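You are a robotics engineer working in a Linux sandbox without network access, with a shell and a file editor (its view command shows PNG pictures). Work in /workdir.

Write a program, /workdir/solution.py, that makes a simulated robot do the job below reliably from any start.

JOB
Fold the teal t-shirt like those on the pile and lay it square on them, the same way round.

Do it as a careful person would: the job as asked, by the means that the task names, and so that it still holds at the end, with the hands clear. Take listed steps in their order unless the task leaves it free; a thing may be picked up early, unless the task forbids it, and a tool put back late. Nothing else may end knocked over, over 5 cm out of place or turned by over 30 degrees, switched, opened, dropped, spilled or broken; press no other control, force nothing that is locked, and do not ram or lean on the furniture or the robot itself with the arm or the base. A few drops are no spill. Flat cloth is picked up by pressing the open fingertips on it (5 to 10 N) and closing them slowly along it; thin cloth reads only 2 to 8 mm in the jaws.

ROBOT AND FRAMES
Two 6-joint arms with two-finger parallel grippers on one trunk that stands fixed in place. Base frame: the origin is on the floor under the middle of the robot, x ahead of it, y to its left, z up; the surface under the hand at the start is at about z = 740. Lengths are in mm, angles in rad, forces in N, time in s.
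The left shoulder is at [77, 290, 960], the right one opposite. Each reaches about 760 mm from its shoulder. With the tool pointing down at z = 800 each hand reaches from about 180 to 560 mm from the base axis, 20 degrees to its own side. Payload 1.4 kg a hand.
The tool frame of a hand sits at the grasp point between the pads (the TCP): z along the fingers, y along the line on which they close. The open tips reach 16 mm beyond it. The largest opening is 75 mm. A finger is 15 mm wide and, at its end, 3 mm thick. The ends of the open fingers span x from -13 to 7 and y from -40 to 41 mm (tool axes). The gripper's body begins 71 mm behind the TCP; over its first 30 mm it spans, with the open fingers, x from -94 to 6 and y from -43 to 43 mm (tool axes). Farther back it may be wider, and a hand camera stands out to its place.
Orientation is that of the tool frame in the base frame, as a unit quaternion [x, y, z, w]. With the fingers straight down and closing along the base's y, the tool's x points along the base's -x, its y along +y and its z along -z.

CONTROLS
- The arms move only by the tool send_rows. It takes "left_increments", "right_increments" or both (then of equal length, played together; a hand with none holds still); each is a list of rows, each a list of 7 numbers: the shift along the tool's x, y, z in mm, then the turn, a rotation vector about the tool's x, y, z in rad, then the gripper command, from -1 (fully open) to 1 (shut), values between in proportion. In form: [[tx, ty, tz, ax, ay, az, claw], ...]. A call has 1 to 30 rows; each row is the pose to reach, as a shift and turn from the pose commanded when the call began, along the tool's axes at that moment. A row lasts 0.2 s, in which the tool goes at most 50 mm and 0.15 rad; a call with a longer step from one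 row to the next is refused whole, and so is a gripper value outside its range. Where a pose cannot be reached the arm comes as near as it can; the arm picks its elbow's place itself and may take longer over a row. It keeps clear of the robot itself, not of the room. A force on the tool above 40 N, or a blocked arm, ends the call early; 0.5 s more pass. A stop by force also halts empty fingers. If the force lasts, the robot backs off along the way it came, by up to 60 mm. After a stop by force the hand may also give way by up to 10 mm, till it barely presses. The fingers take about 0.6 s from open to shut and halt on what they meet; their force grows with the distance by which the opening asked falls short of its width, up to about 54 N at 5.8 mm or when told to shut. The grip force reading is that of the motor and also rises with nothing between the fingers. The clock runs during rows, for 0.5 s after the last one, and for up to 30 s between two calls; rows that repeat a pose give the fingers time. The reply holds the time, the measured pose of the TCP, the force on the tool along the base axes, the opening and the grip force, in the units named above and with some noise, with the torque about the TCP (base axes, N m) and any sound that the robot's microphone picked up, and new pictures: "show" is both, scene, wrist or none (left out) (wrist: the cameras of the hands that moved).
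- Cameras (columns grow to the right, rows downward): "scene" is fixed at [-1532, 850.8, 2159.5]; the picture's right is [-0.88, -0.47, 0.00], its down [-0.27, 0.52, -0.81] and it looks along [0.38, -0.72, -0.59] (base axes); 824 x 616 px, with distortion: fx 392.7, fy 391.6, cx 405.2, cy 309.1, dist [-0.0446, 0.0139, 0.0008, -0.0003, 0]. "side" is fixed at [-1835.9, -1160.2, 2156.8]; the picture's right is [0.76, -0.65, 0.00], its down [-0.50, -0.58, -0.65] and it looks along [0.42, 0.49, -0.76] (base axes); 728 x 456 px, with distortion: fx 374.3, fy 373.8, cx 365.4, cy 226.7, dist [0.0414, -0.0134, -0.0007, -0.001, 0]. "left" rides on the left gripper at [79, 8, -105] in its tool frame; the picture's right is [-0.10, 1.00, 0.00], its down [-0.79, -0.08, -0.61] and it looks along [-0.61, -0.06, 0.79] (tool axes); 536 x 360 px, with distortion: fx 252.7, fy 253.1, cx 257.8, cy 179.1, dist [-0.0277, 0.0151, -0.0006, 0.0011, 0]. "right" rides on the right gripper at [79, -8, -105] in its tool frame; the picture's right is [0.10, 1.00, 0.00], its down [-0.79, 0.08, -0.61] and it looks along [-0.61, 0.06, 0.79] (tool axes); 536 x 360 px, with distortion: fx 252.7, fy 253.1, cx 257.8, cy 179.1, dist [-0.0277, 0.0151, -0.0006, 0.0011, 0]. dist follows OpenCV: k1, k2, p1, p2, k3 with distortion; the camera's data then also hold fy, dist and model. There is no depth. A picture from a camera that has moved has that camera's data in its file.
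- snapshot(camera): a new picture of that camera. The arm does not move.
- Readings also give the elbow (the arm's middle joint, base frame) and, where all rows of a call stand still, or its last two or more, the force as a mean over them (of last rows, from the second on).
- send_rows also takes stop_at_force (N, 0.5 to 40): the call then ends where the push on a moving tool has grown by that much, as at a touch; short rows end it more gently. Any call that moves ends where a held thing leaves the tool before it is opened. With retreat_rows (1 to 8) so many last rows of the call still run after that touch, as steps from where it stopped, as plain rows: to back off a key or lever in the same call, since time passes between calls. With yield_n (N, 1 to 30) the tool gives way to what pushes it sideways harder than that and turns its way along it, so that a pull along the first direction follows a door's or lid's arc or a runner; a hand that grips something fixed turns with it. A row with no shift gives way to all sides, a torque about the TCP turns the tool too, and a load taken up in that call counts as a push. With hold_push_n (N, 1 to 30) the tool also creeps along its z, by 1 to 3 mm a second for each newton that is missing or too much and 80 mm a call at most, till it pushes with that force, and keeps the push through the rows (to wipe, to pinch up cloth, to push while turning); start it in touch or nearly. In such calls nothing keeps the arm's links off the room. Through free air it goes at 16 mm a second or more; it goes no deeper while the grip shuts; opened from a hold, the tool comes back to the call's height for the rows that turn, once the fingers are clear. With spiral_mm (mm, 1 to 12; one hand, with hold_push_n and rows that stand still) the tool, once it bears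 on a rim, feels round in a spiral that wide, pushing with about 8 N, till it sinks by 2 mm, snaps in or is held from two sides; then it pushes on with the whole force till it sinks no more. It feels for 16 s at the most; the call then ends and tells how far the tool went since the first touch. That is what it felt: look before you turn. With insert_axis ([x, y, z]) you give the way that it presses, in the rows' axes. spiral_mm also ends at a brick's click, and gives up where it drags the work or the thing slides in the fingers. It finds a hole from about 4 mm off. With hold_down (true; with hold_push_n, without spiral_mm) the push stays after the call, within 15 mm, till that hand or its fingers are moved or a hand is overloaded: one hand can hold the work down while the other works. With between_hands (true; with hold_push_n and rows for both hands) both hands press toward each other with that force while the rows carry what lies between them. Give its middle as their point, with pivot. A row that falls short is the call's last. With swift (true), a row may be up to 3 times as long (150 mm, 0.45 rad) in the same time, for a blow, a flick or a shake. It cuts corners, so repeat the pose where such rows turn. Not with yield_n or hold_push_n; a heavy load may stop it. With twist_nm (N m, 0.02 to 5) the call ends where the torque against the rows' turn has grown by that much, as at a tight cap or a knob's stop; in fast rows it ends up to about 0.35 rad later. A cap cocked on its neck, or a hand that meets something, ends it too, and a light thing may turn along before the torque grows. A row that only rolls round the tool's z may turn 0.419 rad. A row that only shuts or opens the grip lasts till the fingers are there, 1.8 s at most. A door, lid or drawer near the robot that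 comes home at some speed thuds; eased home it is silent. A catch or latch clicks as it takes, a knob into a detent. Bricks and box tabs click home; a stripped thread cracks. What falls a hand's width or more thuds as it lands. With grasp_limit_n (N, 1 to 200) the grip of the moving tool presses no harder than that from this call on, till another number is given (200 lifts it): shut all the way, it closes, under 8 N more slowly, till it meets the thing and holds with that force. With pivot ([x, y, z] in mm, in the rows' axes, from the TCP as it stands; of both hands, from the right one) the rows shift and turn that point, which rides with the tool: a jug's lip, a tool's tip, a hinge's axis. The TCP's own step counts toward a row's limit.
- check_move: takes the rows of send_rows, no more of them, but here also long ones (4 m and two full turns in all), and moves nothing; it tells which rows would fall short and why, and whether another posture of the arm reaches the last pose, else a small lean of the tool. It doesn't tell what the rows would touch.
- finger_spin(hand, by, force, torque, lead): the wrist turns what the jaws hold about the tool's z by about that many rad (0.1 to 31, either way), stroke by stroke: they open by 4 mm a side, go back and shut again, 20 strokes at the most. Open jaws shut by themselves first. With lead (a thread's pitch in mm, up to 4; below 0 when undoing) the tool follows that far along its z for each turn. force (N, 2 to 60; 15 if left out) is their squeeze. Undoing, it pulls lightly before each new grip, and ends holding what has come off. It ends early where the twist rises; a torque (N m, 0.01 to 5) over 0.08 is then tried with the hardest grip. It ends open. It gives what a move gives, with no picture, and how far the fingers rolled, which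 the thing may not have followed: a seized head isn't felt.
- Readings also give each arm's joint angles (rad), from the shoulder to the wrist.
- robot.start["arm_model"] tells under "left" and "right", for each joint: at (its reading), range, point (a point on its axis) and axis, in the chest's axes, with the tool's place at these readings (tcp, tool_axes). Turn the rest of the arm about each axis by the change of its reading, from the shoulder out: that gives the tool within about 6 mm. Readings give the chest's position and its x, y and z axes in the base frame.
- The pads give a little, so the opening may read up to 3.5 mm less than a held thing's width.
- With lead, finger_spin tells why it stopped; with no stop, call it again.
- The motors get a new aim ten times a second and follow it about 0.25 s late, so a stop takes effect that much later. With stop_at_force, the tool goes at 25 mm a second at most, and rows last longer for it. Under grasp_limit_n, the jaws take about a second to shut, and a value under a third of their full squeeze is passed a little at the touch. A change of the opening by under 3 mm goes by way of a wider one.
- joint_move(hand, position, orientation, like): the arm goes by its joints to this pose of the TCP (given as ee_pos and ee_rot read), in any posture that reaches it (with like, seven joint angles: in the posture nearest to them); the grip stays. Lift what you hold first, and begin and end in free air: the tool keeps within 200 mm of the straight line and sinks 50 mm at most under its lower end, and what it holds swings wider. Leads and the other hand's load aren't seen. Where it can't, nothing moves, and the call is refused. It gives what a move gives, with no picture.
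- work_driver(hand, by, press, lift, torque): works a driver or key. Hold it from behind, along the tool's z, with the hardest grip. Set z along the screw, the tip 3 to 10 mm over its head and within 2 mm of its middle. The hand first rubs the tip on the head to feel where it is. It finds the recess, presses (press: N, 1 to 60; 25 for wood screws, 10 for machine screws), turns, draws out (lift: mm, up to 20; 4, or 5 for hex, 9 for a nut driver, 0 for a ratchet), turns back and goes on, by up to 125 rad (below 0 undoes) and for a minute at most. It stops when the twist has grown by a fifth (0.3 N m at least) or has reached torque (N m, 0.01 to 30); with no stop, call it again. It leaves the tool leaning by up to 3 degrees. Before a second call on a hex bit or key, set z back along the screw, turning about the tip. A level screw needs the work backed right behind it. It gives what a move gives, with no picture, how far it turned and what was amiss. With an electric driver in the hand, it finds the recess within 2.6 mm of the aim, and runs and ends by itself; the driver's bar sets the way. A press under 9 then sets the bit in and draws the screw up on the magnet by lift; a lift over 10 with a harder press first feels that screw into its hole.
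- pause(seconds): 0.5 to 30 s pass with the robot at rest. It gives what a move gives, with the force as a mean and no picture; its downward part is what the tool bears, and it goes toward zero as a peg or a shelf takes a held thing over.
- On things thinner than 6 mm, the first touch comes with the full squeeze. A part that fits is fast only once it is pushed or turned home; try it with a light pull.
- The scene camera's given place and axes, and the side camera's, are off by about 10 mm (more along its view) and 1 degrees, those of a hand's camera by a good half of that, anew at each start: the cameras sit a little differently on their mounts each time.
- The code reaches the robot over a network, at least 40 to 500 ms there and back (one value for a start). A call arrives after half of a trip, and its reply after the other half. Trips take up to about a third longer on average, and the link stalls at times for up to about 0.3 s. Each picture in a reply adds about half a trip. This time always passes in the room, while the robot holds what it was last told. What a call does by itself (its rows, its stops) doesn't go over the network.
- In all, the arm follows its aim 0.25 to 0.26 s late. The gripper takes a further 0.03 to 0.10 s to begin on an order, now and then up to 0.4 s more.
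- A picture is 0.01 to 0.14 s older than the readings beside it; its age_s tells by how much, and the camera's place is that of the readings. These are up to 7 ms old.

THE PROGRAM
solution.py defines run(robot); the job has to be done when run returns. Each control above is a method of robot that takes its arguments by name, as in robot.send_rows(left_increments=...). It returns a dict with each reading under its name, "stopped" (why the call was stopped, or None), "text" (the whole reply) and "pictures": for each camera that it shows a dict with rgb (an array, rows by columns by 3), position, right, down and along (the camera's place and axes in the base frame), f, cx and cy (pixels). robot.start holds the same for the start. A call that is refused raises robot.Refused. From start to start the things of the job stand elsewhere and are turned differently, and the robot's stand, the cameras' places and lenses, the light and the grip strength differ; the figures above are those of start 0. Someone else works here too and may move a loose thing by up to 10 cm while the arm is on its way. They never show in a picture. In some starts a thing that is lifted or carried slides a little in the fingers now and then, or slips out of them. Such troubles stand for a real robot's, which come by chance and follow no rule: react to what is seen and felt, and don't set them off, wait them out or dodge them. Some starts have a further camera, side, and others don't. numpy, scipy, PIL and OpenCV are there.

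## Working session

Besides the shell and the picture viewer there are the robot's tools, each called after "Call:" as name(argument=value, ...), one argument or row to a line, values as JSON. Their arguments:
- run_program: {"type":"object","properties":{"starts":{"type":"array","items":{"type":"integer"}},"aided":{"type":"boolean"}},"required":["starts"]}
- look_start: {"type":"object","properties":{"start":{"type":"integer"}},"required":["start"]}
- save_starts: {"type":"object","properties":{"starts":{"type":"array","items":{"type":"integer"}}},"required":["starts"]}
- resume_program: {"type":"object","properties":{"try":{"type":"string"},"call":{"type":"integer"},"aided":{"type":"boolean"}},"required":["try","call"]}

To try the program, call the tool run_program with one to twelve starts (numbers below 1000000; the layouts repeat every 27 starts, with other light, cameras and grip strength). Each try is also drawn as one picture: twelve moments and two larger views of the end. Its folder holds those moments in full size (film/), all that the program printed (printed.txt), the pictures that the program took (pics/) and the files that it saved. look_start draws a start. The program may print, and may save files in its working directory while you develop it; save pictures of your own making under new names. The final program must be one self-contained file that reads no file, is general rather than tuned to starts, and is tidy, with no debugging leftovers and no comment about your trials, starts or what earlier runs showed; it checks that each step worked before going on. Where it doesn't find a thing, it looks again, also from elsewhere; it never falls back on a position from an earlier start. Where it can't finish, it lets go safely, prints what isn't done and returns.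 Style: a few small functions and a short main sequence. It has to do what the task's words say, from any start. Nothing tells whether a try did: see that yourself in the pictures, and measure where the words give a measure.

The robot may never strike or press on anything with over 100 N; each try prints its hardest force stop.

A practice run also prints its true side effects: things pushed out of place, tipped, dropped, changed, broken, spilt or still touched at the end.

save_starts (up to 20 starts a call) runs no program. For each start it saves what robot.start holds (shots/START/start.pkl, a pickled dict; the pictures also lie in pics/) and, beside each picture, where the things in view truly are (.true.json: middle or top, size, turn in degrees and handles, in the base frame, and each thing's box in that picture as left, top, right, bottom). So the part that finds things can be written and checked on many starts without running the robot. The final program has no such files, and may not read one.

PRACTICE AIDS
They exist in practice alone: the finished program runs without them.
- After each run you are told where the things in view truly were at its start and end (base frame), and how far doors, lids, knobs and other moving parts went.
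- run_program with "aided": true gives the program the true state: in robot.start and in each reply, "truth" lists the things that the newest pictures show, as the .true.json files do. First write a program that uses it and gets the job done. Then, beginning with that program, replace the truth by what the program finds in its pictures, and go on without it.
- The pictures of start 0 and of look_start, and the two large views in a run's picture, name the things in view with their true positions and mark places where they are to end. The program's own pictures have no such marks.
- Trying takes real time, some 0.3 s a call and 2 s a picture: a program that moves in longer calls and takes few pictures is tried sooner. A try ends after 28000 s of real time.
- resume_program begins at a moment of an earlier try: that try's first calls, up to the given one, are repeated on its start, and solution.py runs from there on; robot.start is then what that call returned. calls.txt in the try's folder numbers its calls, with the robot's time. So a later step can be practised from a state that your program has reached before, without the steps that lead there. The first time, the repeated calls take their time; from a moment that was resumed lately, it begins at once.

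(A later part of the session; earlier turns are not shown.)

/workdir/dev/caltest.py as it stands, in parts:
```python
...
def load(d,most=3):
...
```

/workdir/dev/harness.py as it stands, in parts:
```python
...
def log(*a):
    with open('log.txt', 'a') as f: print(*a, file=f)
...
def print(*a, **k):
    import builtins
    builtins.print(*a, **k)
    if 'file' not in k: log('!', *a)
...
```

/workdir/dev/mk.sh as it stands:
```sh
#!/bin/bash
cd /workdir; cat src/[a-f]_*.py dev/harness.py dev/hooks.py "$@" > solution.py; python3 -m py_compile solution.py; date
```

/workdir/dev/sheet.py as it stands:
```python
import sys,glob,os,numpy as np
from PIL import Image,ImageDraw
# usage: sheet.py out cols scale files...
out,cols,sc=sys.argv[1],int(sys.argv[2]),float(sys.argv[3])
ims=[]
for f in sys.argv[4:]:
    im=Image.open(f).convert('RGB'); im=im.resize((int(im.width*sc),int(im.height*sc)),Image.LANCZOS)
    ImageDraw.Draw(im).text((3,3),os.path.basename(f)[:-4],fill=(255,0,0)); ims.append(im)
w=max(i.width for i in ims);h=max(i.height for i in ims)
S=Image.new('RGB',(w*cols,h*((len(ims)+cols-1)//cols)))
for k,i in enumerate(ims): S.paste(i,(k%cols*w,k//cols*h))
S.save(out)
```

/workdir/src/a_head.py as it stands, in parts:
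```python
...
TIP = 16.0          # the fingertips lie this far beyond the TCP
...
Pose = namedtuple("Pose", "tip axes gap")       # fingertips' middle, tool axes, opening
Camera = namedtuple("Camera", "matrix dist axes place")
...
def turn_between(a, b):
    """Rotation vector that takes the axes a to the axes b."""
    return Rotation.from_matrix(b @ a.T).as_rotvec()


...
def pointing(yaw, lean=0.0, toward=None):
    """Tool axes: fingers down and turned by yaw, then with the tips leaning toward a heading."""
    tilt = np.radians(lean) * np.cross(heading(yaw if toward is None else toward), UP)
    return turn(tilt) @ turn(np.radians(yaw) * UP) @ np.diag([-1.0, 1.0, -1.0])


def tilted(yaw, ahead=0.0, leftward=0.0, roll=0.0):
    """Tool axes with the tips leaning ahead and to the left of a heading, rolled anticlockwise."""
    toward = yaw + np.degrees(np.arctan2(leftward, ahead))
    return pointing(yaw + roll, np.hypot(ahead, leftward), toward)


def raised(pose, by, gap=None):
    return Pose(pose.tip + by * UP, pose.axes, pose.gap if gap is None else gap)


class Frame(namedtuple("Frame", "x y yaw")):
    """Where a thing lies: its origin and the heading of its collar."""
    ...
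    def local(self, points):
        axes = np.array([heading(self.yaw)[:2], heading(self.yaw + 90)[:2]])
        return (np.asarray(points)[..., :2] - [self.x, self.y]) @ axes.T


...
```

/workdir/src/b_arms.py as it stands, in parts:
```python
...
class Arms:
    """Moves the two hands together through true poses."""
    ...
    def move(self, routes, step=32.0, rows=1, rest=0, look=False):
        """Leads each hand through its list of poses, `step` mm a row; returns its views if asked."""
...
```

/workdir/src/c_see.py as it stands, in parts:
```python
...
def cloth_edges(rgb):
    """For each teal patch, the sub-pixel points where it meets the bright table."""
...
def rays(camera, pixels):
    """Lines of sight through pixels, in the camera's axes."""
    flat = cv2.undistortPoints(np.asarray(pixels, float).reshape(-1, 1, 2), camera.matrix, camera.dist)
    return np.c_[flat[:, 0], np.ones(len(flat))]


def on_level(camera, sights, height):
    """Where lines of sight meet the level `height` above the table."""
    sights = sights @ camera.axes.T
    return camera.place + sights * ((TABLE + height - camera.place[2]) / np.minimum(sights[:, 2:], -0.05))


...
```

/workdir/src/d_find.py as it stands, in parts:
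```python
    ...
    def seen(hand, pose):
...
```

```bash
cd /workdir && for k in 0 3 19 20 15 18 22 23 24; do echo "=== $k"; grep '^< \(survey\|locate\|find_pile\|carry\|check\)\|^<! [cl]\|^! N\|fit locate\|^> \(fold\|draw\)' runs/021_start$k/log.txt | grep -v '^< locate' | cut -c1-120 | head -18; done
```

```text
=== 0
< survey ['[192.9  71.6  -7.2]', [1, -1], 186.0, 0.0]
> draw_out
    fit locate ['[231.   78.   -9.6 186.    0. ]', 'miss[ 1.7 10.7 20.7]']
> fold_side
    fit locate ['[221.6 -25.1   2.9 181.5  10.3]', 'miss[1.9 4.1 7.8]']
> fold_side
    fit locate ['[217.7 -22.8   1.9 165.8   3. ]', 'miss[ 1.3  4.9 10.9]']
> fold_side
    fit locate ['[218.  -24.    1.8 162.9   2.4]', 'miss[ 1.5  5.8 14.1]']
> fold_side
    fit locate ['[217.2 -29.7   2.1 154.1   3.3]', 'miss[ 1.8  6.9 14.2]']
> fold_side
    fit locate ['[212.4 -19.    2.6 178.9   6.5]', 'miss[1.2 4.  6.2]']
> fold_in_half
    fit locate ['[213.4 -11.3   1.3 168.7 223.1]', 'miss[1.4 5.  9.3]']
< find_pile ['right', '[ 396.8 -392.3   18.6]']
< carry_over [ 396.8 -392.3   18.6]
< check_stack None
=== 3
< survey ['[254.5  85.1   5.5]', [1, -1], 186.0, 0.0]
> draw_out
> fold_side
    fit locate ['[216.  -15.6   2.8 210.6   7.1]', 'miss[1.7 6.2 8.4]']
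> fold_side
    fit locate ['[213.  -16.3   3.  205.9   3.4]', 'miss[1.4 4.7 9.2]']
> fold_in_half
    fit locate ['[214.  -16.2   2.7 198.  219.2]', 'miss[ 1.1  5.  12.2]']
< find_pile ['right', '[ 467.3 -345.   -12.8]']
< carry_over [ 467.3 -345.   -12.8]
< check_stack None
=== 19
< survey ['[206.   46.9  19.7]', [1, -1], 186.0, 0.0]
> draw_out
    fit locate ['[236.   39.5  23.1 186.    0. ]', 'miss[ 1.8  5.7 10.6]']
> fold_side
    fit locate ['[204.7 -26.1   2.1 200.   16.1]', 'miss[ 2.   6.1 12. ]']
> fold_side
    fit locate ['[201.  -21.1   1.1 197.7   7.3]', 'miss[ 1.7  6.6 11.6]']
> fold_in_half
    fit locate ['[198.7 -20.8   0.7 194.4  10.4]', 'miss[ 1.8  6.8 11.2]']
> fold_in_half
    fit locate ['[181.6 -22.    2.2 209.  228.3]', 'miss[ 1.6 15.3 23.6]']
    fit locate ['[199.5 -30.    2.3 196.6 219.9]', 'miss[ 1.7  6.1 11.4]']
    fit locate ['[199.8 -28.3   1.9 196.8 219. ]', 'miss[ 1.8  6.2 10.8]']
    fit locate ['[199.3 -29.6   2.2 196.7 219.6]', 'miss[ 1.9  6.5 12.2]']
! Not done: the shirt is folded but does not lie square on the pile (the right hand does not reach [ 330. -600.  990.]).
=== 20
< survey ['[251.2 143.8 -17.6]', [1, -1], 186.0, 0.0]
> draw_out
> fold_side
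    fit locate ['[227.3  -7.4  -0.5 195.2  -5.8]', 'miss[ 1.2  5.9 10. ]']
> fold_side
    fit locate ['[217.6  -7.1   0.  189.7   1.4]', 'miss[ 1.1  4.4 10.7]']
> fold_in_half
    fit locate ['[207.4   2.6  -2.  183.4 225.5]', 'miss[ 1.4  9.  14.8]']
< find_pile ['right', '[ 437.8 -432.6   22.1]']
< carry_over [ 437.8 -432.6   22.1]
< check_stack None
=== 15
< survey ['[208.7  58.3  -5.5]', [1, -1], 186.0, 0.0]
> draw_out
    fit locate ['[231.3  60.7  -6.8 186.    0. ]', 'miss[ 1.6  8.7 19.1]']
> fold_side
    fit locate ['[226.  -16.6   1.8 188.3   2.9]', 'miss[ 1.3  4.  10.6]']
> fold_side
    fit locate ['[220.4 -10.7   0.  173.8  -2. ]', 'miss[ 1.1  4.5 10.3]']
> fold_side
    fit locate ['[220.4 -11.    0.2 174.5  -2.6]', 'miss[ 1.2  4.9 11.5]']
> fold_side
    fit locate ['[218.7 -12.6   0.2 171.5  -1.1]', 'miss[ 1.2  6.  14.5]']
> fold_side
! Not done: the shirt is not folded and not on the pile (the cloth is not in the fingers).
=== 18
< survey ['[154.3  32.1   0.9]', [1, -1], 186.0, 0.0]
> draw_out
    fit locate ['[231.2  32.7   0.2 186.    0. ]', 'miss[ 2.  10.6 18.3]']
> fold_side
    fit locate ['[228.8  23.8   2.1 186.    0. ]', 'miss[ 1.4  9.8 14. ]']
> fold_side
    fit locate ['[214.8 -16.3   2.8 203.    9. ]', 'miss[ 1.5  7.  13.4]']
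> fold_side
    fit locate ['[212.9 -13.6   2.3 197.5   5.6]', 'miss[ 1.2  8.  18.3]']
> fold_side
    fit locate ['[213.9 -13.6   2.4 197.2   4.6]', 'miss[ 1.4  8.2 18.3]']
> fold_side
    fit locate ['[213.4 -17.6   2.9 193.    3.7]', 'miss[ 1.7  9.1 19.5]']
> fold_side
! Not done: the shirt is not folded and not on the pile (the cloth is not in the fingers).
=== 22
< survey ['[187.6  49.2  -2.4]', [1, -1], 186.0, 0.0]
> draw_out
    fit locate ['[229.5  45.7  -3.3 186.    0. ]', 'miss[ 1.3 12.7 21.4]']
> fold_side
    fit locate ['[219.9  -9.8   1.8 194.9   5.9]', 'miss[1.  2.8 5.7]']
> fold_side
    fit locate ['[218.3  -9.5   1.5 188.6   1.7]', 'miss[ 1.1  5.4 10.9]']
> fold_side
    fit locate ['[218.6 -10.7   1.6 187.4   1.3]', 'miss[ 1.3  6.2 12.7]']
> fold_side
    fit locate ['[218.8 -13.2   1.9 184.7  -0.1]', 'miss[ 1.5  6.6 12.2]']
> fold_side
! Not done: the shirt is not folded and not on the pile (the cloth is not in the fingers).
=== 23
< survey ['[204.2  87.6   9.6]', [1, -1], 186.0, 0.0]
> draw_out
    fit locate ['[233.9  75.7  11.5 186.    0. ]', 'miss[ 1.7 15.7 25.4]']
> fold_side
    fit locate ['[208.3 -14.2   4.1 207.6  14.7]', 'miss[ 2.2  9.5 15.2]']
> fold_side
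    fit locate ['[205.6 -19.5   5.  195.7   4.8]', 'miss[ 1.8 10.5 19.9]']
> fold_side
    fit locate ['[206.1 -16.1   4.5 198.    3.8]', 'miss[ 1.9 10.2 17.6]']
> fold_side
    fit locate ['[205.5 -18.9   4.9 195.4   4.5]', 'miss[ 1.7 10.2 19. ]']
> fold_side
! Not done: the shirt is not folded and not on the pile (the cloth is not in the fingers).
=== 24
< survey ['[262.9 187.7  -8.9]', [1, -1], 186.0, 0.0]
> draw_out
> fold_side
    fit locate ['[218.2  -9.9   1.7 207.5   5.3]', 'miss[1.2 2.7 6.3]']
> fold_side
<! locate a hand could not get where it had to
! Not done: the shirt is not folded and not on the pile (a hand could not get where it had to).
```

View /workdir/runs/021_start3/film.png

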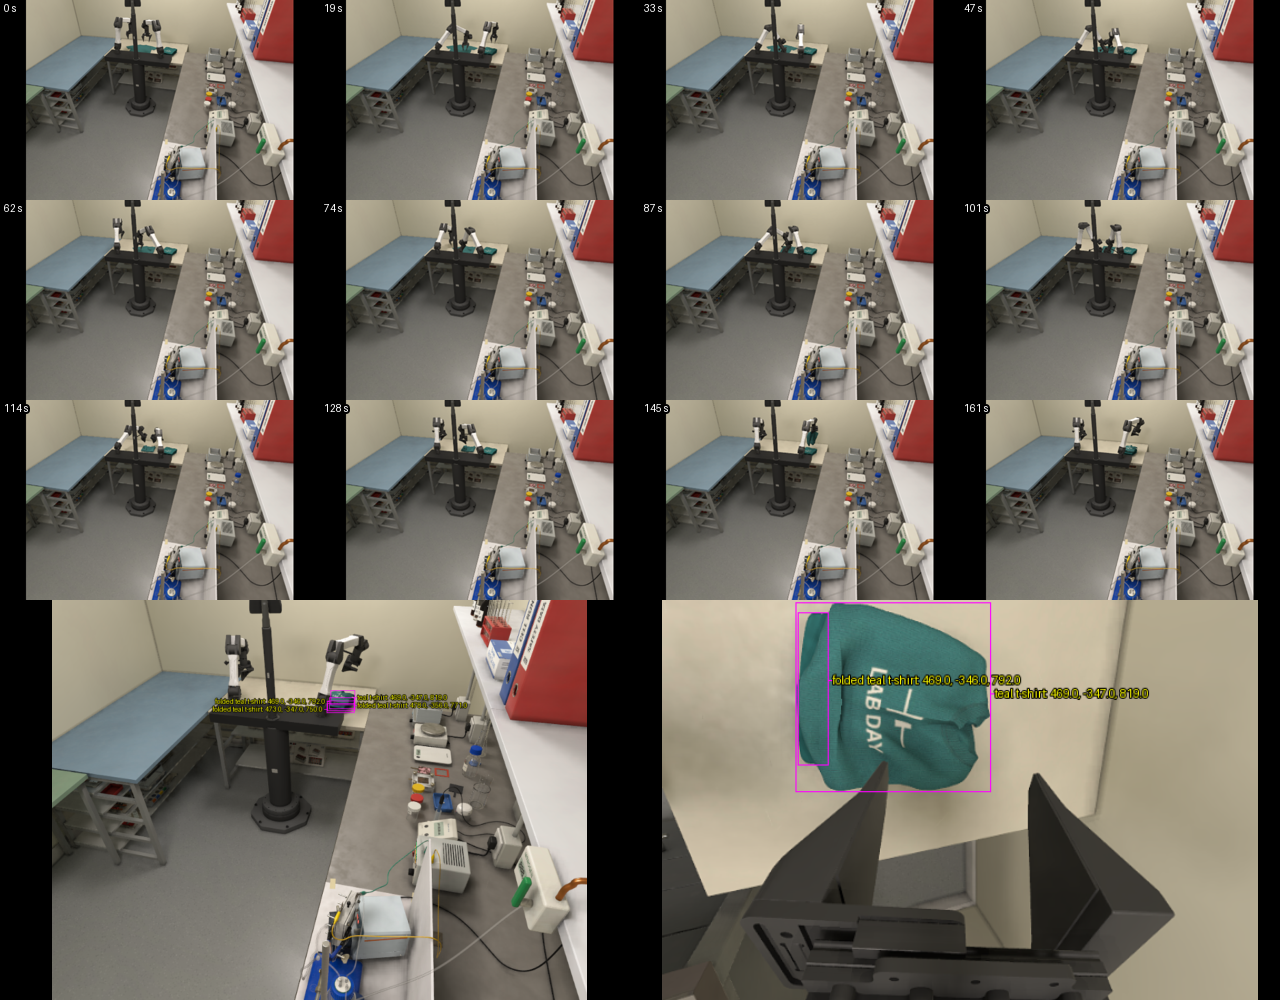

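```bash
cd /workdir && for k in 0 3 20; do ls runs/021_start$k/v*.png | tail -9 | tr '\n' ' '; echo; grep truth runs/021_start$k/log.txt | tail -2; done; python3 dev/sheet.py dev/s.png 4 0.9 $(for k in 0 3 20; do ls runs/021_start$k/v*locate*.png | tail -2; ls runs/021_start$k/v*find_pile*.png | tail -1;  ls runs/021_start$k/v*check*.png; done)
```

```text
runs/021_start0/v26_take_edge_l.png runs/021_start0/v27_take_edge_r.png runs/021_start0/v28_locate_l.png runs/021_start0/v29_locate_r.png runs/021_start0/v30_find_pile_r.png runs/021_start0/v31_find_pile_r.png runs/021_start0/v32_take_edge_r.png runs/021_start0/v33_carry_over_r.png runs/021_start0/v34_check_stack_r.png 
    truth {'centre': [547.0, -7.0, 753.0], 'corners': [[459.0, -99.0, 749.0], [655.0, -88.0, 751.0], [654.0, 81.0, 743.0], [456.0, 77.0, 750.0]], 'top_z': 789.0}
    truth {'centre': [404.0, -395.0, 821.0], 'corners': [[359.0, -507.0, 813.0], [541.0, -405.0, 801.0], [489.0, -291.0, 802.0], [298.0, -344.0, 817.0]], 'top_z': 858.0}
runs/021_start3/v15_take_edge_l.png runs/021_start3/v16_take_edge_r.png runs/021_start3/v17_locate_l.png runs/021_start3/v18_locate_r.png runs/021_start3/v19_find_pile_r.png runs/021_start3/v20_find_pile_r.png runs/021_start3/v21_take_edge_r.png runs/021_start3/v22_carry_over_r.png runs/021_start3/v23_check_stack_r.png 
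    truth {'centre': [533.0, -4.0, 753.0], 'corners': [[453.0, -113.0, 753.0], [639.0, -97.0, 748.0], [636.0, 103.0, 748.0], [444.0, 93.0, 751.0]], 'top_z': 787.0}
    truth {'centre': [469.0, -347.0, 819.0], 'corners': [[555.0, -454.0, 798.0], [590.0, -292.0, 802.0], [413.0, -239.0, 812.0], [374.0, -429.0, 822.0]], 'top_z': 849.0}
runs/021_start20/v15_take_edge_l.png runs/021_start20/v16_take_edge_r.png runs/021_start20/v17_locate_l.png runs/021_start20/v18_locate_r.png runs/021_start20/v19_find_pile_r.png runs/021_start20/v20_find_pile_r.png runs/021_start20/v21_take_edge_r.png runs/021_start20/v22_carry_over_r.png runs/021_start20/v23_check_stack_r.png 
    truth {'centre': [546.0, -2.0, 752.0], 'corners': [[459.0, -99.0, 757.0], [659.0, -85.0, 744.0], [658.0, 89.0, 746.0], [452.0, 93.0, 758.0]], 'top_z': 783.0}
    truth {'centre': [447.0, -433.0, 819.0], 'corners': [[419.0, -554.0, 828.0], [582.0, -455.0, 810.0], [535.0, -331.0, 807.0], [342.0, -387.0, 822.0]], 'top_z': 848.0}
```

View /workdir/dev/s.png

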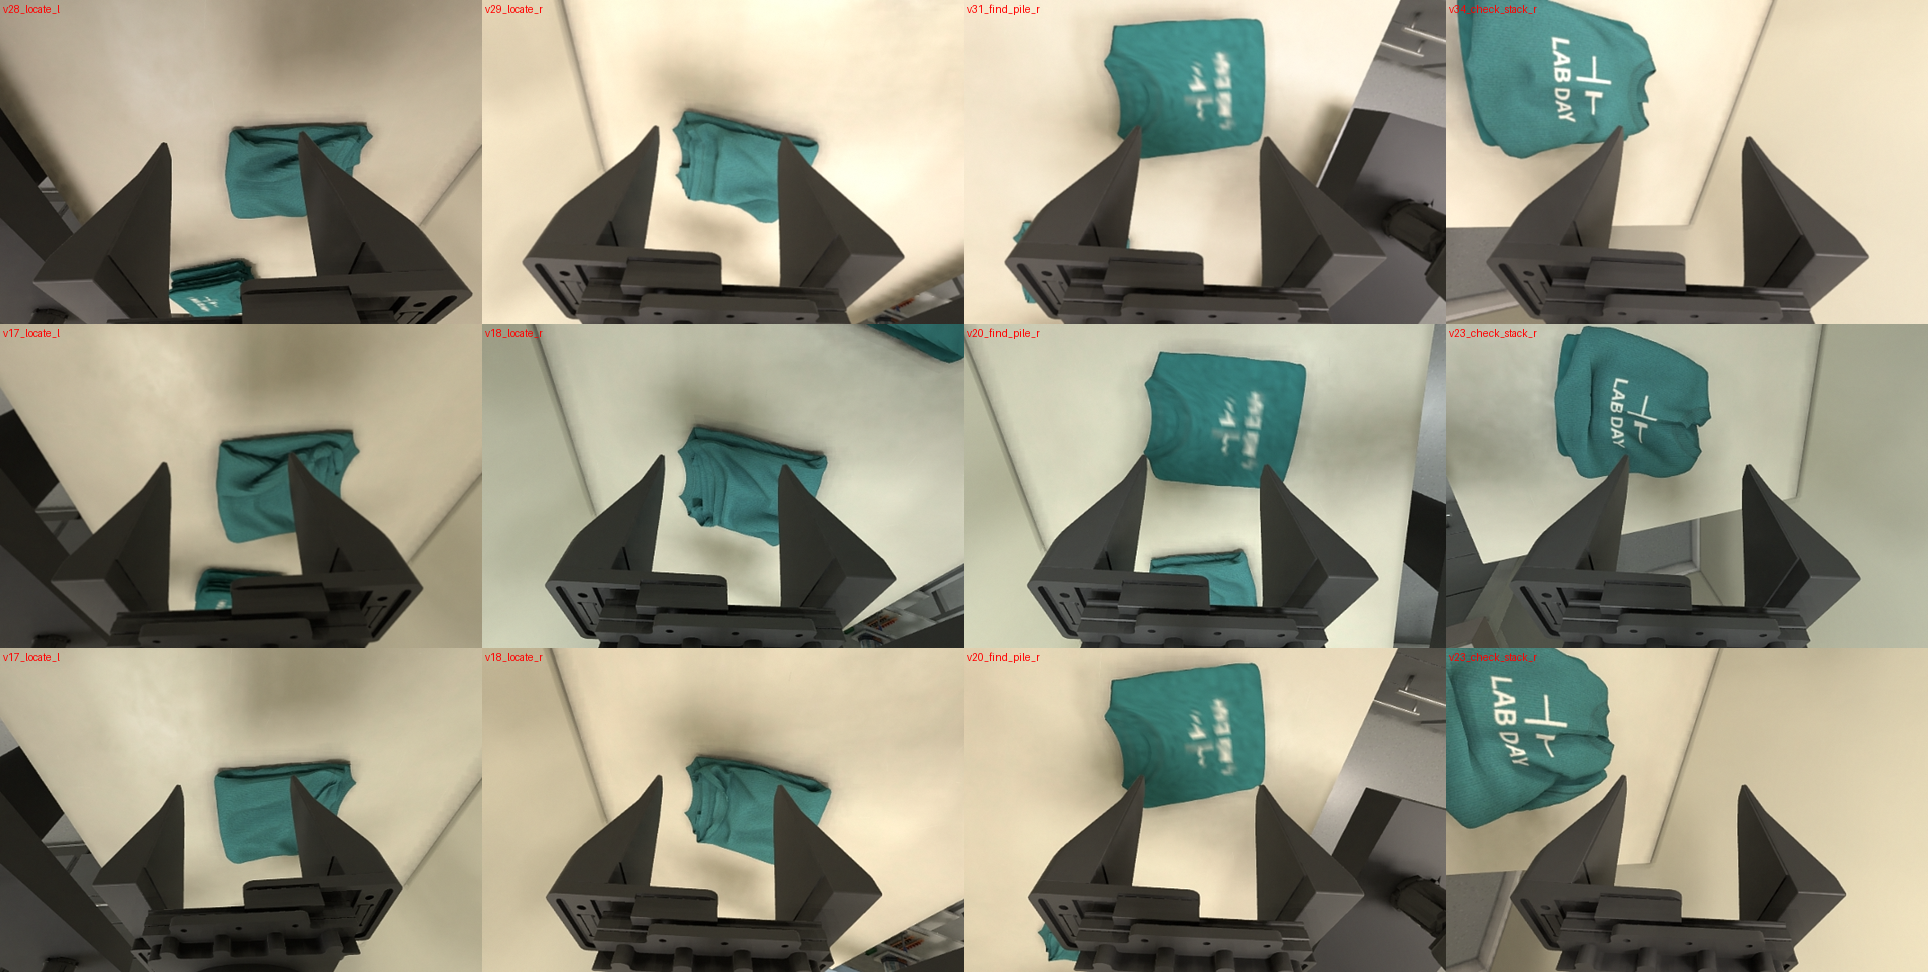

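```bash
cd /workdir && python3 dev/sheet.py dev/s.png 6 0.6 $(for k in 0 108 27 54; do ls runs/018_start$k/v*_w{lifted,side,above,mid,off}.png 2>/dev/null| sort; ls runs/018_start$k/v*carry*.png | tail -1; done)
```

```text
ls: cannot access 'runs/018_start27/v*carry*.png': No such file or directory
```

View /workdir/dev/s.png

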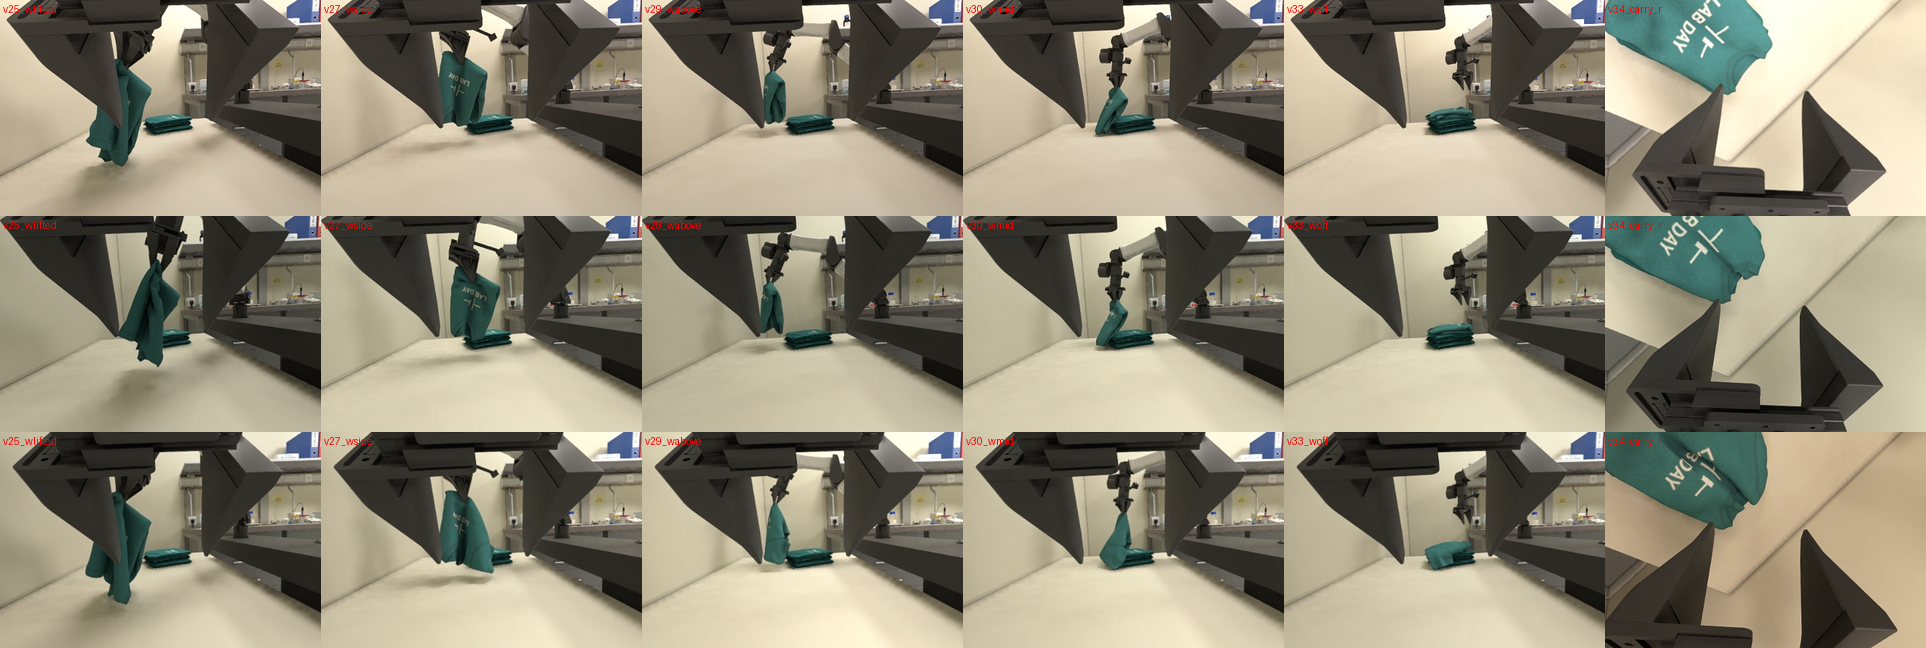

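```bash
cd /workdir && ls runs/021_start19/v*.png | xargs -n1 basename | tr '\n' ' '; python3 dev/sheet.py dev/s.png 4 0.9 runs/021_start19/v{11,12,15,16,19,20,23,24,25}_*.png runs/021_start{0,3,20}/v*carry*.png; cat dev/top.py
```

```text
v01_survey_l.png v02_survey_r.png v03_survey_l.png v04_survey_r.png v05_survey_l.png v06_survey_r.png v07_locate_l.png v08_locate_r.png v09_take_edge_l.png v10_take_edge_r.png v11_locate_l.png v12_locate_r.png v13_take_edge_r.png v14_take_edge_l.png v15_locate_l.png v16_locate_r.png v17_take_edge_l.png v18_take_edge_r.png v19_locate_l.png v20_locate_r.png v21_take_edge_l.png v22_take_edge_r.png v23_locate_l.png v24_locate_r.png v25_find_pile_r.png v26_find_pile_l.png v27_locate_l.png v28_locate_r.png v29_find_pile_r.png v30_find_pile_l.png v31_locate_l.png v32_locate_r.png v33_find_pile_r.png v34_find_pile_l.png v35_locate_l.png v36_locate_r.png v37_find_pile_r.png v38_find_pile_l.png import sys,pickle,glob,os
exec(open('/workdir/src/a_head.py').read()); exec(open('/workdir/src/c_see.py').read())
def top(files,h=5,box=(120,740,-560,400),px=1.5):
    X,Y=np.meshgrid(np.arange(box[1],box[0],-px),np.arange(box[3],box[2],-px),indexing='ij'); P=np.dstack([X,Y,X*0+740+h])
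    acc=np.zeros(X.shape+(3,)); W=np.zeros(X.shape)+1e-12
    for f in files:
        cam,rgb,side=pickle.load(open(f,'rb')); cam=Camera(*cam)
        uv=pixels_of(cam,P).astype(np.float32)
        grey=((tealness(rgb)<0.07)&(rgb.max(2)<115)).astype(np.uint8); grey=cv2.dilate(cv2.morphologyEx(grey,cv2.MORPH_OPEN,np.ones((5,5))),np.ones((7,7)))
        ok=cv2.remap((1-grey).astype(np.float32),uv[...,0],uv[...,1],cv2.INTER_NEAREST)*(((P-cam.place)@cam.axes[:,2])>20)
        w=(ok+1e-7*cv2.remap(np.ones(grey.shape,np.float32),uv[...,0],uv[...,1],cv2.INTER_NEAREST))*(300/np.linalg.norm(P-cam.place,axis=2))**20
        acc+=cv2.remap(rgb,uv[...,0],uv[...,1],cv2.INTER_CUBIC)*w[...,None]; W+=w
    im=(255*(acc/W[...,None]/255)**0.8).astype(np.uint8)
    for x in range(200,740,100):
        for y in range(-600,400,100): cv2.drawMarker(im,(int((box[3]-y)/px),int((box[1]-x)/px)),(255,0,0),cv2.MARKER_CROSS,5)
    return im
if __name__=='__main__':
    # top.py height x0,x1,y0,y1 px cols glob...
    h=float(sys.argv[1]); box=tuple(map(float,sys.argv[2].split(','))); px=float(sys.argv[3]); cols=int(sys.argv[4]); ims=[]
    for g in sys.argv[5:]:
        f=sorted(glob.glob(g))
        if not f: continue
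        im=top(f,h,box,px); cv2.putText(im,g.split('/')[1].split('start')[1]+' '+g.split('*')[-1][:6],(3,12),0,0.45,(255,0,0)); ims.append(im)
    while len(ims)%cols: ims.append(ims[0]*0)
    cv2.imwrite('/workdir/dev/t.png',np.vstack([np.hstack(ims[i:i+cols]) for i in range(0,len(ims),cols)])[...,::-1])
```

View /workdir/dev/s.png

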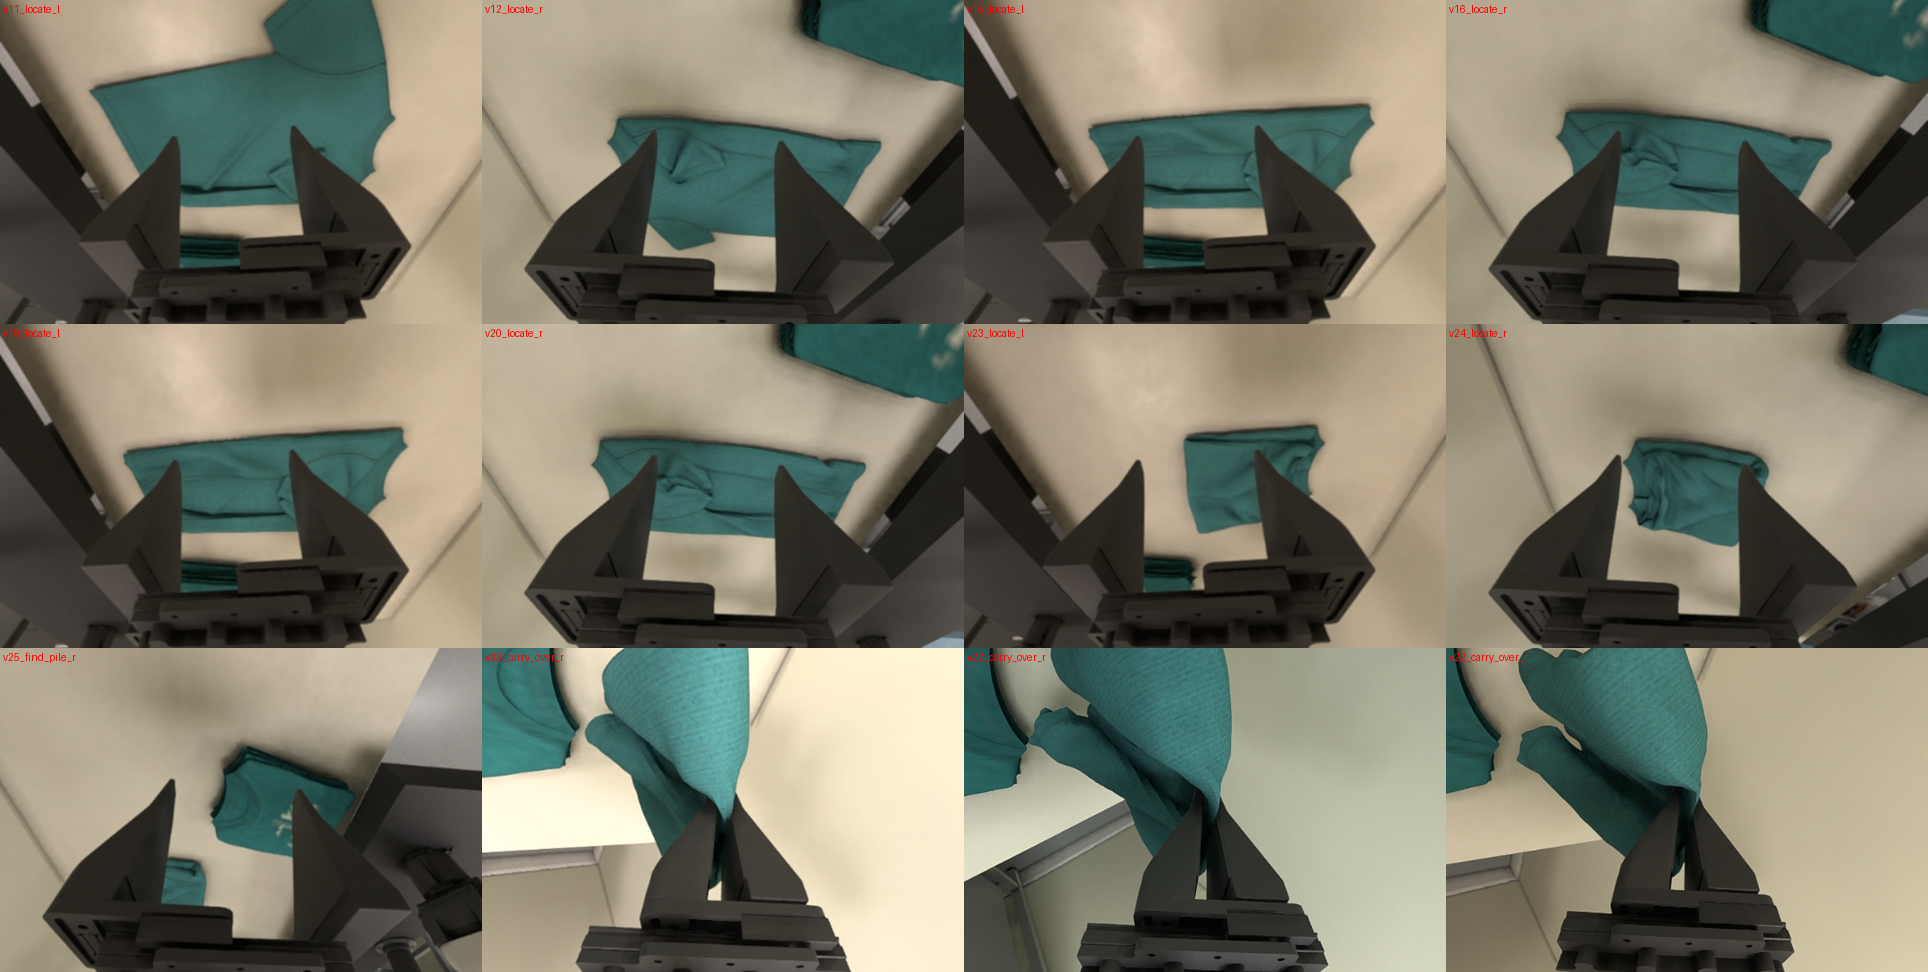

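```bash
cd /workdir && python3 - <<'E'
import cv2,glob,numpy as np
rows=[]
for k in (0,108):
    r=[]
    for n,(x,y) in (('lifted',(215,180)),('side',(235,150)),('above',(245,150)),('mid',(265,170)),('down',(290,180)),('off',(290,180))):
        im=cv2.imread(glob.glob(f'runs/018_start{k}/v*_w{n}.png')[0]); s=110 if n=='lifted' else 75
        c=im[y-s:y+s,x-s:x+s]; c=(255*(c/255.)**0.7).astype(np.uint8)
        r.append(cv2.resize(c,(330,330),interpolation=cv2.INTER_CUBIC))
    rows.append(np.hstack(r))
cv2.imwrite('dev/s.png',np.vstack(rows))
E
grep truth runs/018_start{0,108,81}/log.txt | awk -F: '{a[$1]=$0} END{for(k in a) print a[k]}'
```

```text
runs/018_start0/log.txt:    truth {'centre': [401.0, -396.0, 818.0], 'corners': [[320.0, -495.0, 816.0], [533.0, -447.0, 807.0], [502.0, -295.0, 817.0], [313.0, -326.0, 827.0]], 'top_z': 846.0}
runs/018_start81/log.txt:    truth {'centre': [389.0, -395.0, 817.0], 'corners': [[317.0, -489.0, 822.0], [519.0, -457.0, 814.0], [460.0, -282.0, 813.0], [287.0, -324.0, 839.0]], 'top_z': 847.0}
runs/018_start108/log.txt:    truth {'centre': [385.0, -396.0, 817.0], 'corners': [[296.0, -498.0, 807.0], [513.0, -444.0, 806.0], [495.0, -304.0, 814.0], [305.0, -320.0, 812.0]], 'top_z': 842.0}
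```

View /workdir/dev/s.png

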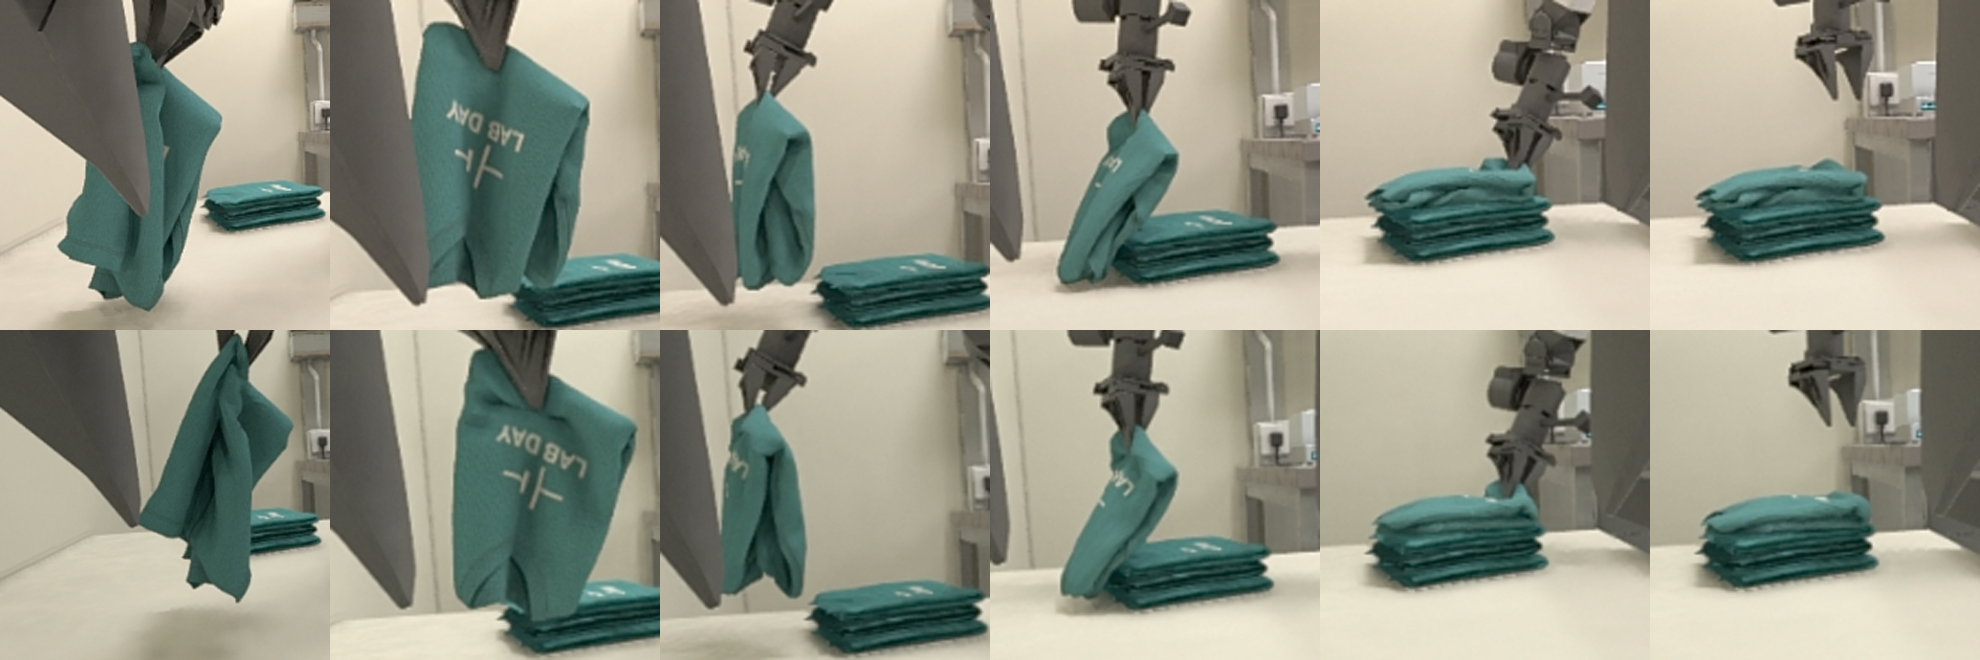

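```bash
cd /workdir && cat > dev/t12.py <<'E'
import re
def main(robot):
    arms=Arms(robot); L,R=arms.hands
    def chk(goals):
        rows={}
        for h,p in goals.items():
            tcp,ax=h.sent; out=[]
            for q in (raised(p,60),p):
                t=q.tip-TIP*q.axes[:,2]; out.append([*(ax.T@(t-tcp)).tolist(),*(ax.T@turn_between(ax,q.axes)).tolist(),0.0])
            rows[h.side+'_increments']=out
        t=robot.check_move(**rows)['text']
        m=re.findall(r'row (\d)[^;]*?would meet (the robot.s body|the other arm); short by ([\d.]+)',t)
        if m: return ''.join(('B' if 'body' in w else 'A')+str(int(float(s))) for r,w,s in m if r=='2') or 'r1'
        return '.' if 'short' not in t or 'no row' in t or 'none' in t else 'x'+''.join(re.findall(r'short by (\d+)',t)[-1:])
    arms.move({L:[Pose(np.array([430,400,920.]),pointing(0),45)]})
    arms.move({R:[Pose(np.array([310,40,820.]),tilted(0,-9,-3),45)]})
    log(robot.check_move(right_increments=[[0,0,10,0,0,0,0]])['text'])
    for y in (90,110,130,150):
        for x in (215,235,255,275,295):
            log('hem y',y,'x',x,*[f"{b}:{chk({R:Pose(np.array([x,y,728.]),tilted(0,b,-2),45)})}" for b in (0,-4,-8,-12,-16)])
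    arms.move({R:[Pose(np.array([300,-90,850.]),tilted(0,0,28,90),45)]})
    arms.move({L:[Pose(np.array([300,90,850.]),tilted(0,0,-28,-90),45)]})
    for y in (-40,-20,0,20):
        for x in (190,200,210,220,230):
            log('half y',y,'x',x,*[f"{b}:{chk({h:Pose(np.array([x,y+h.sign*62,732.]),tilted(0,b,-h.sign*28,-h.sign*90),45) for h in (L,R)})}" for b in (0,-5,-10)])
E
dev/mk.sh dev/t12.py
```

```text
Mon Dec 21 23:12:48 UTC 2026
```

Call:
run_program(
  starts=[0],
  aided=true,
)

```text
start 0: the program ran to its end; ended at 26 s after 165 calls; force stops 0; side effects: none; picture: runs/022_start0/film.png
truly, at the start (base frame, mm): teal t-shirt middle [437.0, 44.0, 742.0]; folded teal t-shirt middle [410.0, -393.0, 792.0], turned -72.0 degrees; folded teal t-shirt middle [421.0, -392.0, 771.0], turned -71.0 degrees; folded teal t-shirt middle [413.0, -387.0, 750.0], turned -73.0 degrees
truly, at the end (base frame, mm): teal t-shirt middle [437.0, 44.0, 742.0]; folded teal t-shirt middle [410.0, -393.0, 792.0], turned -72.0 degrees; folded teal t-shirt middle [421.0, -392.0, 771.0], turned -71.0 degrees; folded teal t-shirt middle [413.0, -387.0, 750.0], turned -73.0 degrees
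```

```bash
cd /workdir && cat runs/022_start0/log.txt | cut -c1-200
```

```text
       main l aim [430. 400. 920.] err [ 0.   2.5 -2.3]
       main r aim [310.  40. 820.] err [ 1.5  0.8 -2.8]
every row is in reach
hem y 90 x 215 0:B12 -4:B6 -8:. -12:. -16:.
hem y 90 x 235 0:B11 -4:B5 -8:. -12:. -16:.
hem y 90 x 255 0:B6 -4:. -8:. -12:. -16:.
hem y 90 x 275 0:. -4:. -8:. -12:. -16:.
hem y 90 x 295 0:. -4:. -8:. -12:. -16:.
hem y 110 x 215 0:B12 -4:B5 -8:. -12:. -16:.
hem y 110 x 235 0:B12 -4:B6 -8:. -12:. -16:.
hem y 110 x 255 0:B6 -4:. -8:. -12:. -16:.
hem y 110 x 275 0:. -4:. -8:. -12:. -16:.
hem y 110 x 295 0:. -4:. -8:. -12:x7 -16:x22
hem y 130 x 215 0:B12 -4:B6 -8:. -12:. -16:.
hem y 130 x 235 0:B12 -4:B6 -8:. -12:. -16:.
hem y 130 x 255 0:B5 -4:. -8:. -12:. -16:x9
hem y 130 x 275 0:. -4:. -8:. -12:x13 -16:x32
hem y 130 x 295 0:. -4:. -8:x17 -12:x32 -16:x43
hem y 150 x 215 0:B12 -4:B5 -8:. -12:. -16:.
hem y 150 x 235 0:B12 -4:B6 -8:. -12:. -16:x22
hem y 150 x 255 0:B5 -4:. -8:x5 -12:x21 -16:x41
hem y 150 x 275 0:. -4:x8 -8:x27 -12:x44 -16:x55
hem y 150 x 295 0:x12 -4:x30 -8:x44 -12:x55 -16:x63
       main r aim [300. -90. 850.] err [-0.  -3.  -1.2]
       main l aim [300.  90. 850.] err [-4.7  2.3 -3.7]
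half y -40 x 190 0:r1 -5:r1 -10:r1
half y -40 x 200 0:r1 -5:r1 -10:B60
half y -40 x 210 0:r1 -5:. -10:.
half y -40 x 220 0:. -5:. -10:.
half y -40 x 230 0:. -5:. -10:.
half y -20 x 190 0:r1 -5:r1 -10:r1
half y -20 x 200 0:r1 -5:r1 -10:B60
half y -20 x 210 0:r1 -5:. -10:.
half y -20 x 220 0:. -5:. -10:.
half y -20 x 230 0:. -5:. -10:.
half y 0 x 190 0:r1 -5:r1 -10:r1
half y 0 x 200 0:r1 -5:r1 -10:.
half y 0 x 210 0:r1 -5:. -10:.
half y 0 x 220 0:. -5:. -10:.
half y 0 x 230 0:. -5:. -10:.
half y 20 x 190 0:r1 -5:r1 -10:r1
half y 20 x 200 0:r1 -5:r1 -10:.
half y 20 x 210 0:r1 -5:. -10:.
half y 20 x 220 0:. -5:. -10:.
half y 20 x 230 0:. -5:. -10:.
```

```bash
cd /workdir && cat > dev/prof.py <<'E'
# edge profiles of the located shirt: prof.py runs/0xx_start*
import sys,pickle,glob,re
exec(open('/workdir/src/a_head.py').read()); exec(open('/workdir/src/c_see.py').read())
np.set_printoptions(precision=0,suppress=True,linewidth=200)
for run in sys.argv[1:]:
    files=sorted(glob.glob(run+'/v*_locate_*.pkl')); k=0; seen=set()
    for line in open(run+'/log.txt'):
        if re.match(r' +locate l aim',line): k+=2
        m=re.match(r"< locate \['\[(.*?)\]', \[(.*?)\], ([\d.]+), ([-\d.]+)",line)
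        if not m: continue
        f=Frame(*map(float,m[1].split())); spread=eval('['+m[2]+']'); key=(len(spread),float(m[4])>100)
        if len(spread)==2 or key in seen: continue
        seen.add(key); out=[]
        for fn in files[k-2:k]:
            cam,rgb,side=pickle.load(open(fn,'rb')); cam=Camera(*cam); s=1 if side=='left' else -1
            if s in spread: continue
            p=f.local(np.vstack([on_level(cam,rays(cam,q),6) for q in cloth_edges(rgb)])); p=p[(p[:,1]*s>30)&(p[:,1]*s<170)]
            out.append(side[0]+str(np.array([np.max(s*p[np.abs(p[:,0]-u)<10,1],initial=0) for u in range(250 if key[1] else 25,420,55 if not key[1] else 40)]).round()))
        print(run[-7:],np.array(f),m[3],m[4],*out)
E
python3 dev/prof.py runs/021_start*
```

```text
_start0 [222. -25.   3.] 181.5 10.3 r[93. 94. 91. 89. 88. 88. 93. 95.]
_start0 [212. -19.   3.] 178.9 6.5 l[86. 89. 91. 93.  0. 90. 88. 85.] r[89. 90. 91. 91. 91. 88. 91. 90.]
_start0 [213. -11.   1.] 168.7 223.1 l[84. 86. 86. 85. 82.] r[88. 83. 86. 85. 85.]
start15 [226. -17.   2.] 188.3 2.9 r[97. 97. 94. 93. 92.  0.  0. 97.]
start18 [215. -16.   3.] 203.0 9.0 r[ 89.  90.  99. 103. 103.   0. 103. 103.]
start19 [205. -26.   2.] 200.0 16.1 r[ 91.  90.  95. 101. 103. 103. 103.  99.]
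start19 [201. -21.   1.] 197.7 7.3 l[ 96.  98. 100. 100. 100.  99.  98.  97.] r[ 90.  89.  97. 101. 102. 101.  99.  95.]
start19 [182. -22.   2.] 209.0 228.3 l[105. 105. 106. 104. 104.] r[ 98. 105. 107. 106. 101.]
start20 [227.  -7.  -0.] 195.2 -5.8 r[105.  99.  98.  97.  97.   0.   0.  89.]
start20 [218.  -7.   0.] 189.7 1.4 l[95. 95. 96. 96. 96. 95. 93. 91.] r[99. 96. 96. 96. 95. 94. 94. 89.]
start20 [207.   3.  -2.] 183.4 225.5 l[92. 92. 93. 93. 91.] r[95. 94. 92. 90. 84.]
start22 [220. -10.   2.] 194.9 5.9 r[98. 95. 97. 99. 98. 96. 99. 99.]
start23 [208. -14.   4.] 207.6 14.7 r[ 92.  98. 102. 106. 105. 101. 108. 111.]
start24 [218. -10.   2.] 207.5 5.3 r[103. 104. 103. 105. 104. 104. 106. 104.]
_start3 [216. -16.   3.] 210.6 7.1 r[ 98. 100. 105. 108. 107. 106. 107. 106.]
_start3 [213. -16.   3.] 205.9 3.4 l[ 97. 101. 103. 104. 105. 104. 104. 102.] r[ 94.  99. 102. 105. 104. 103. 105. 104.]
_start3 [214. -16.   3.] 198.0 219.2 l[ 99.  99. 100.  99.  98.] r[100. 100. 100. 101.  98.]
```

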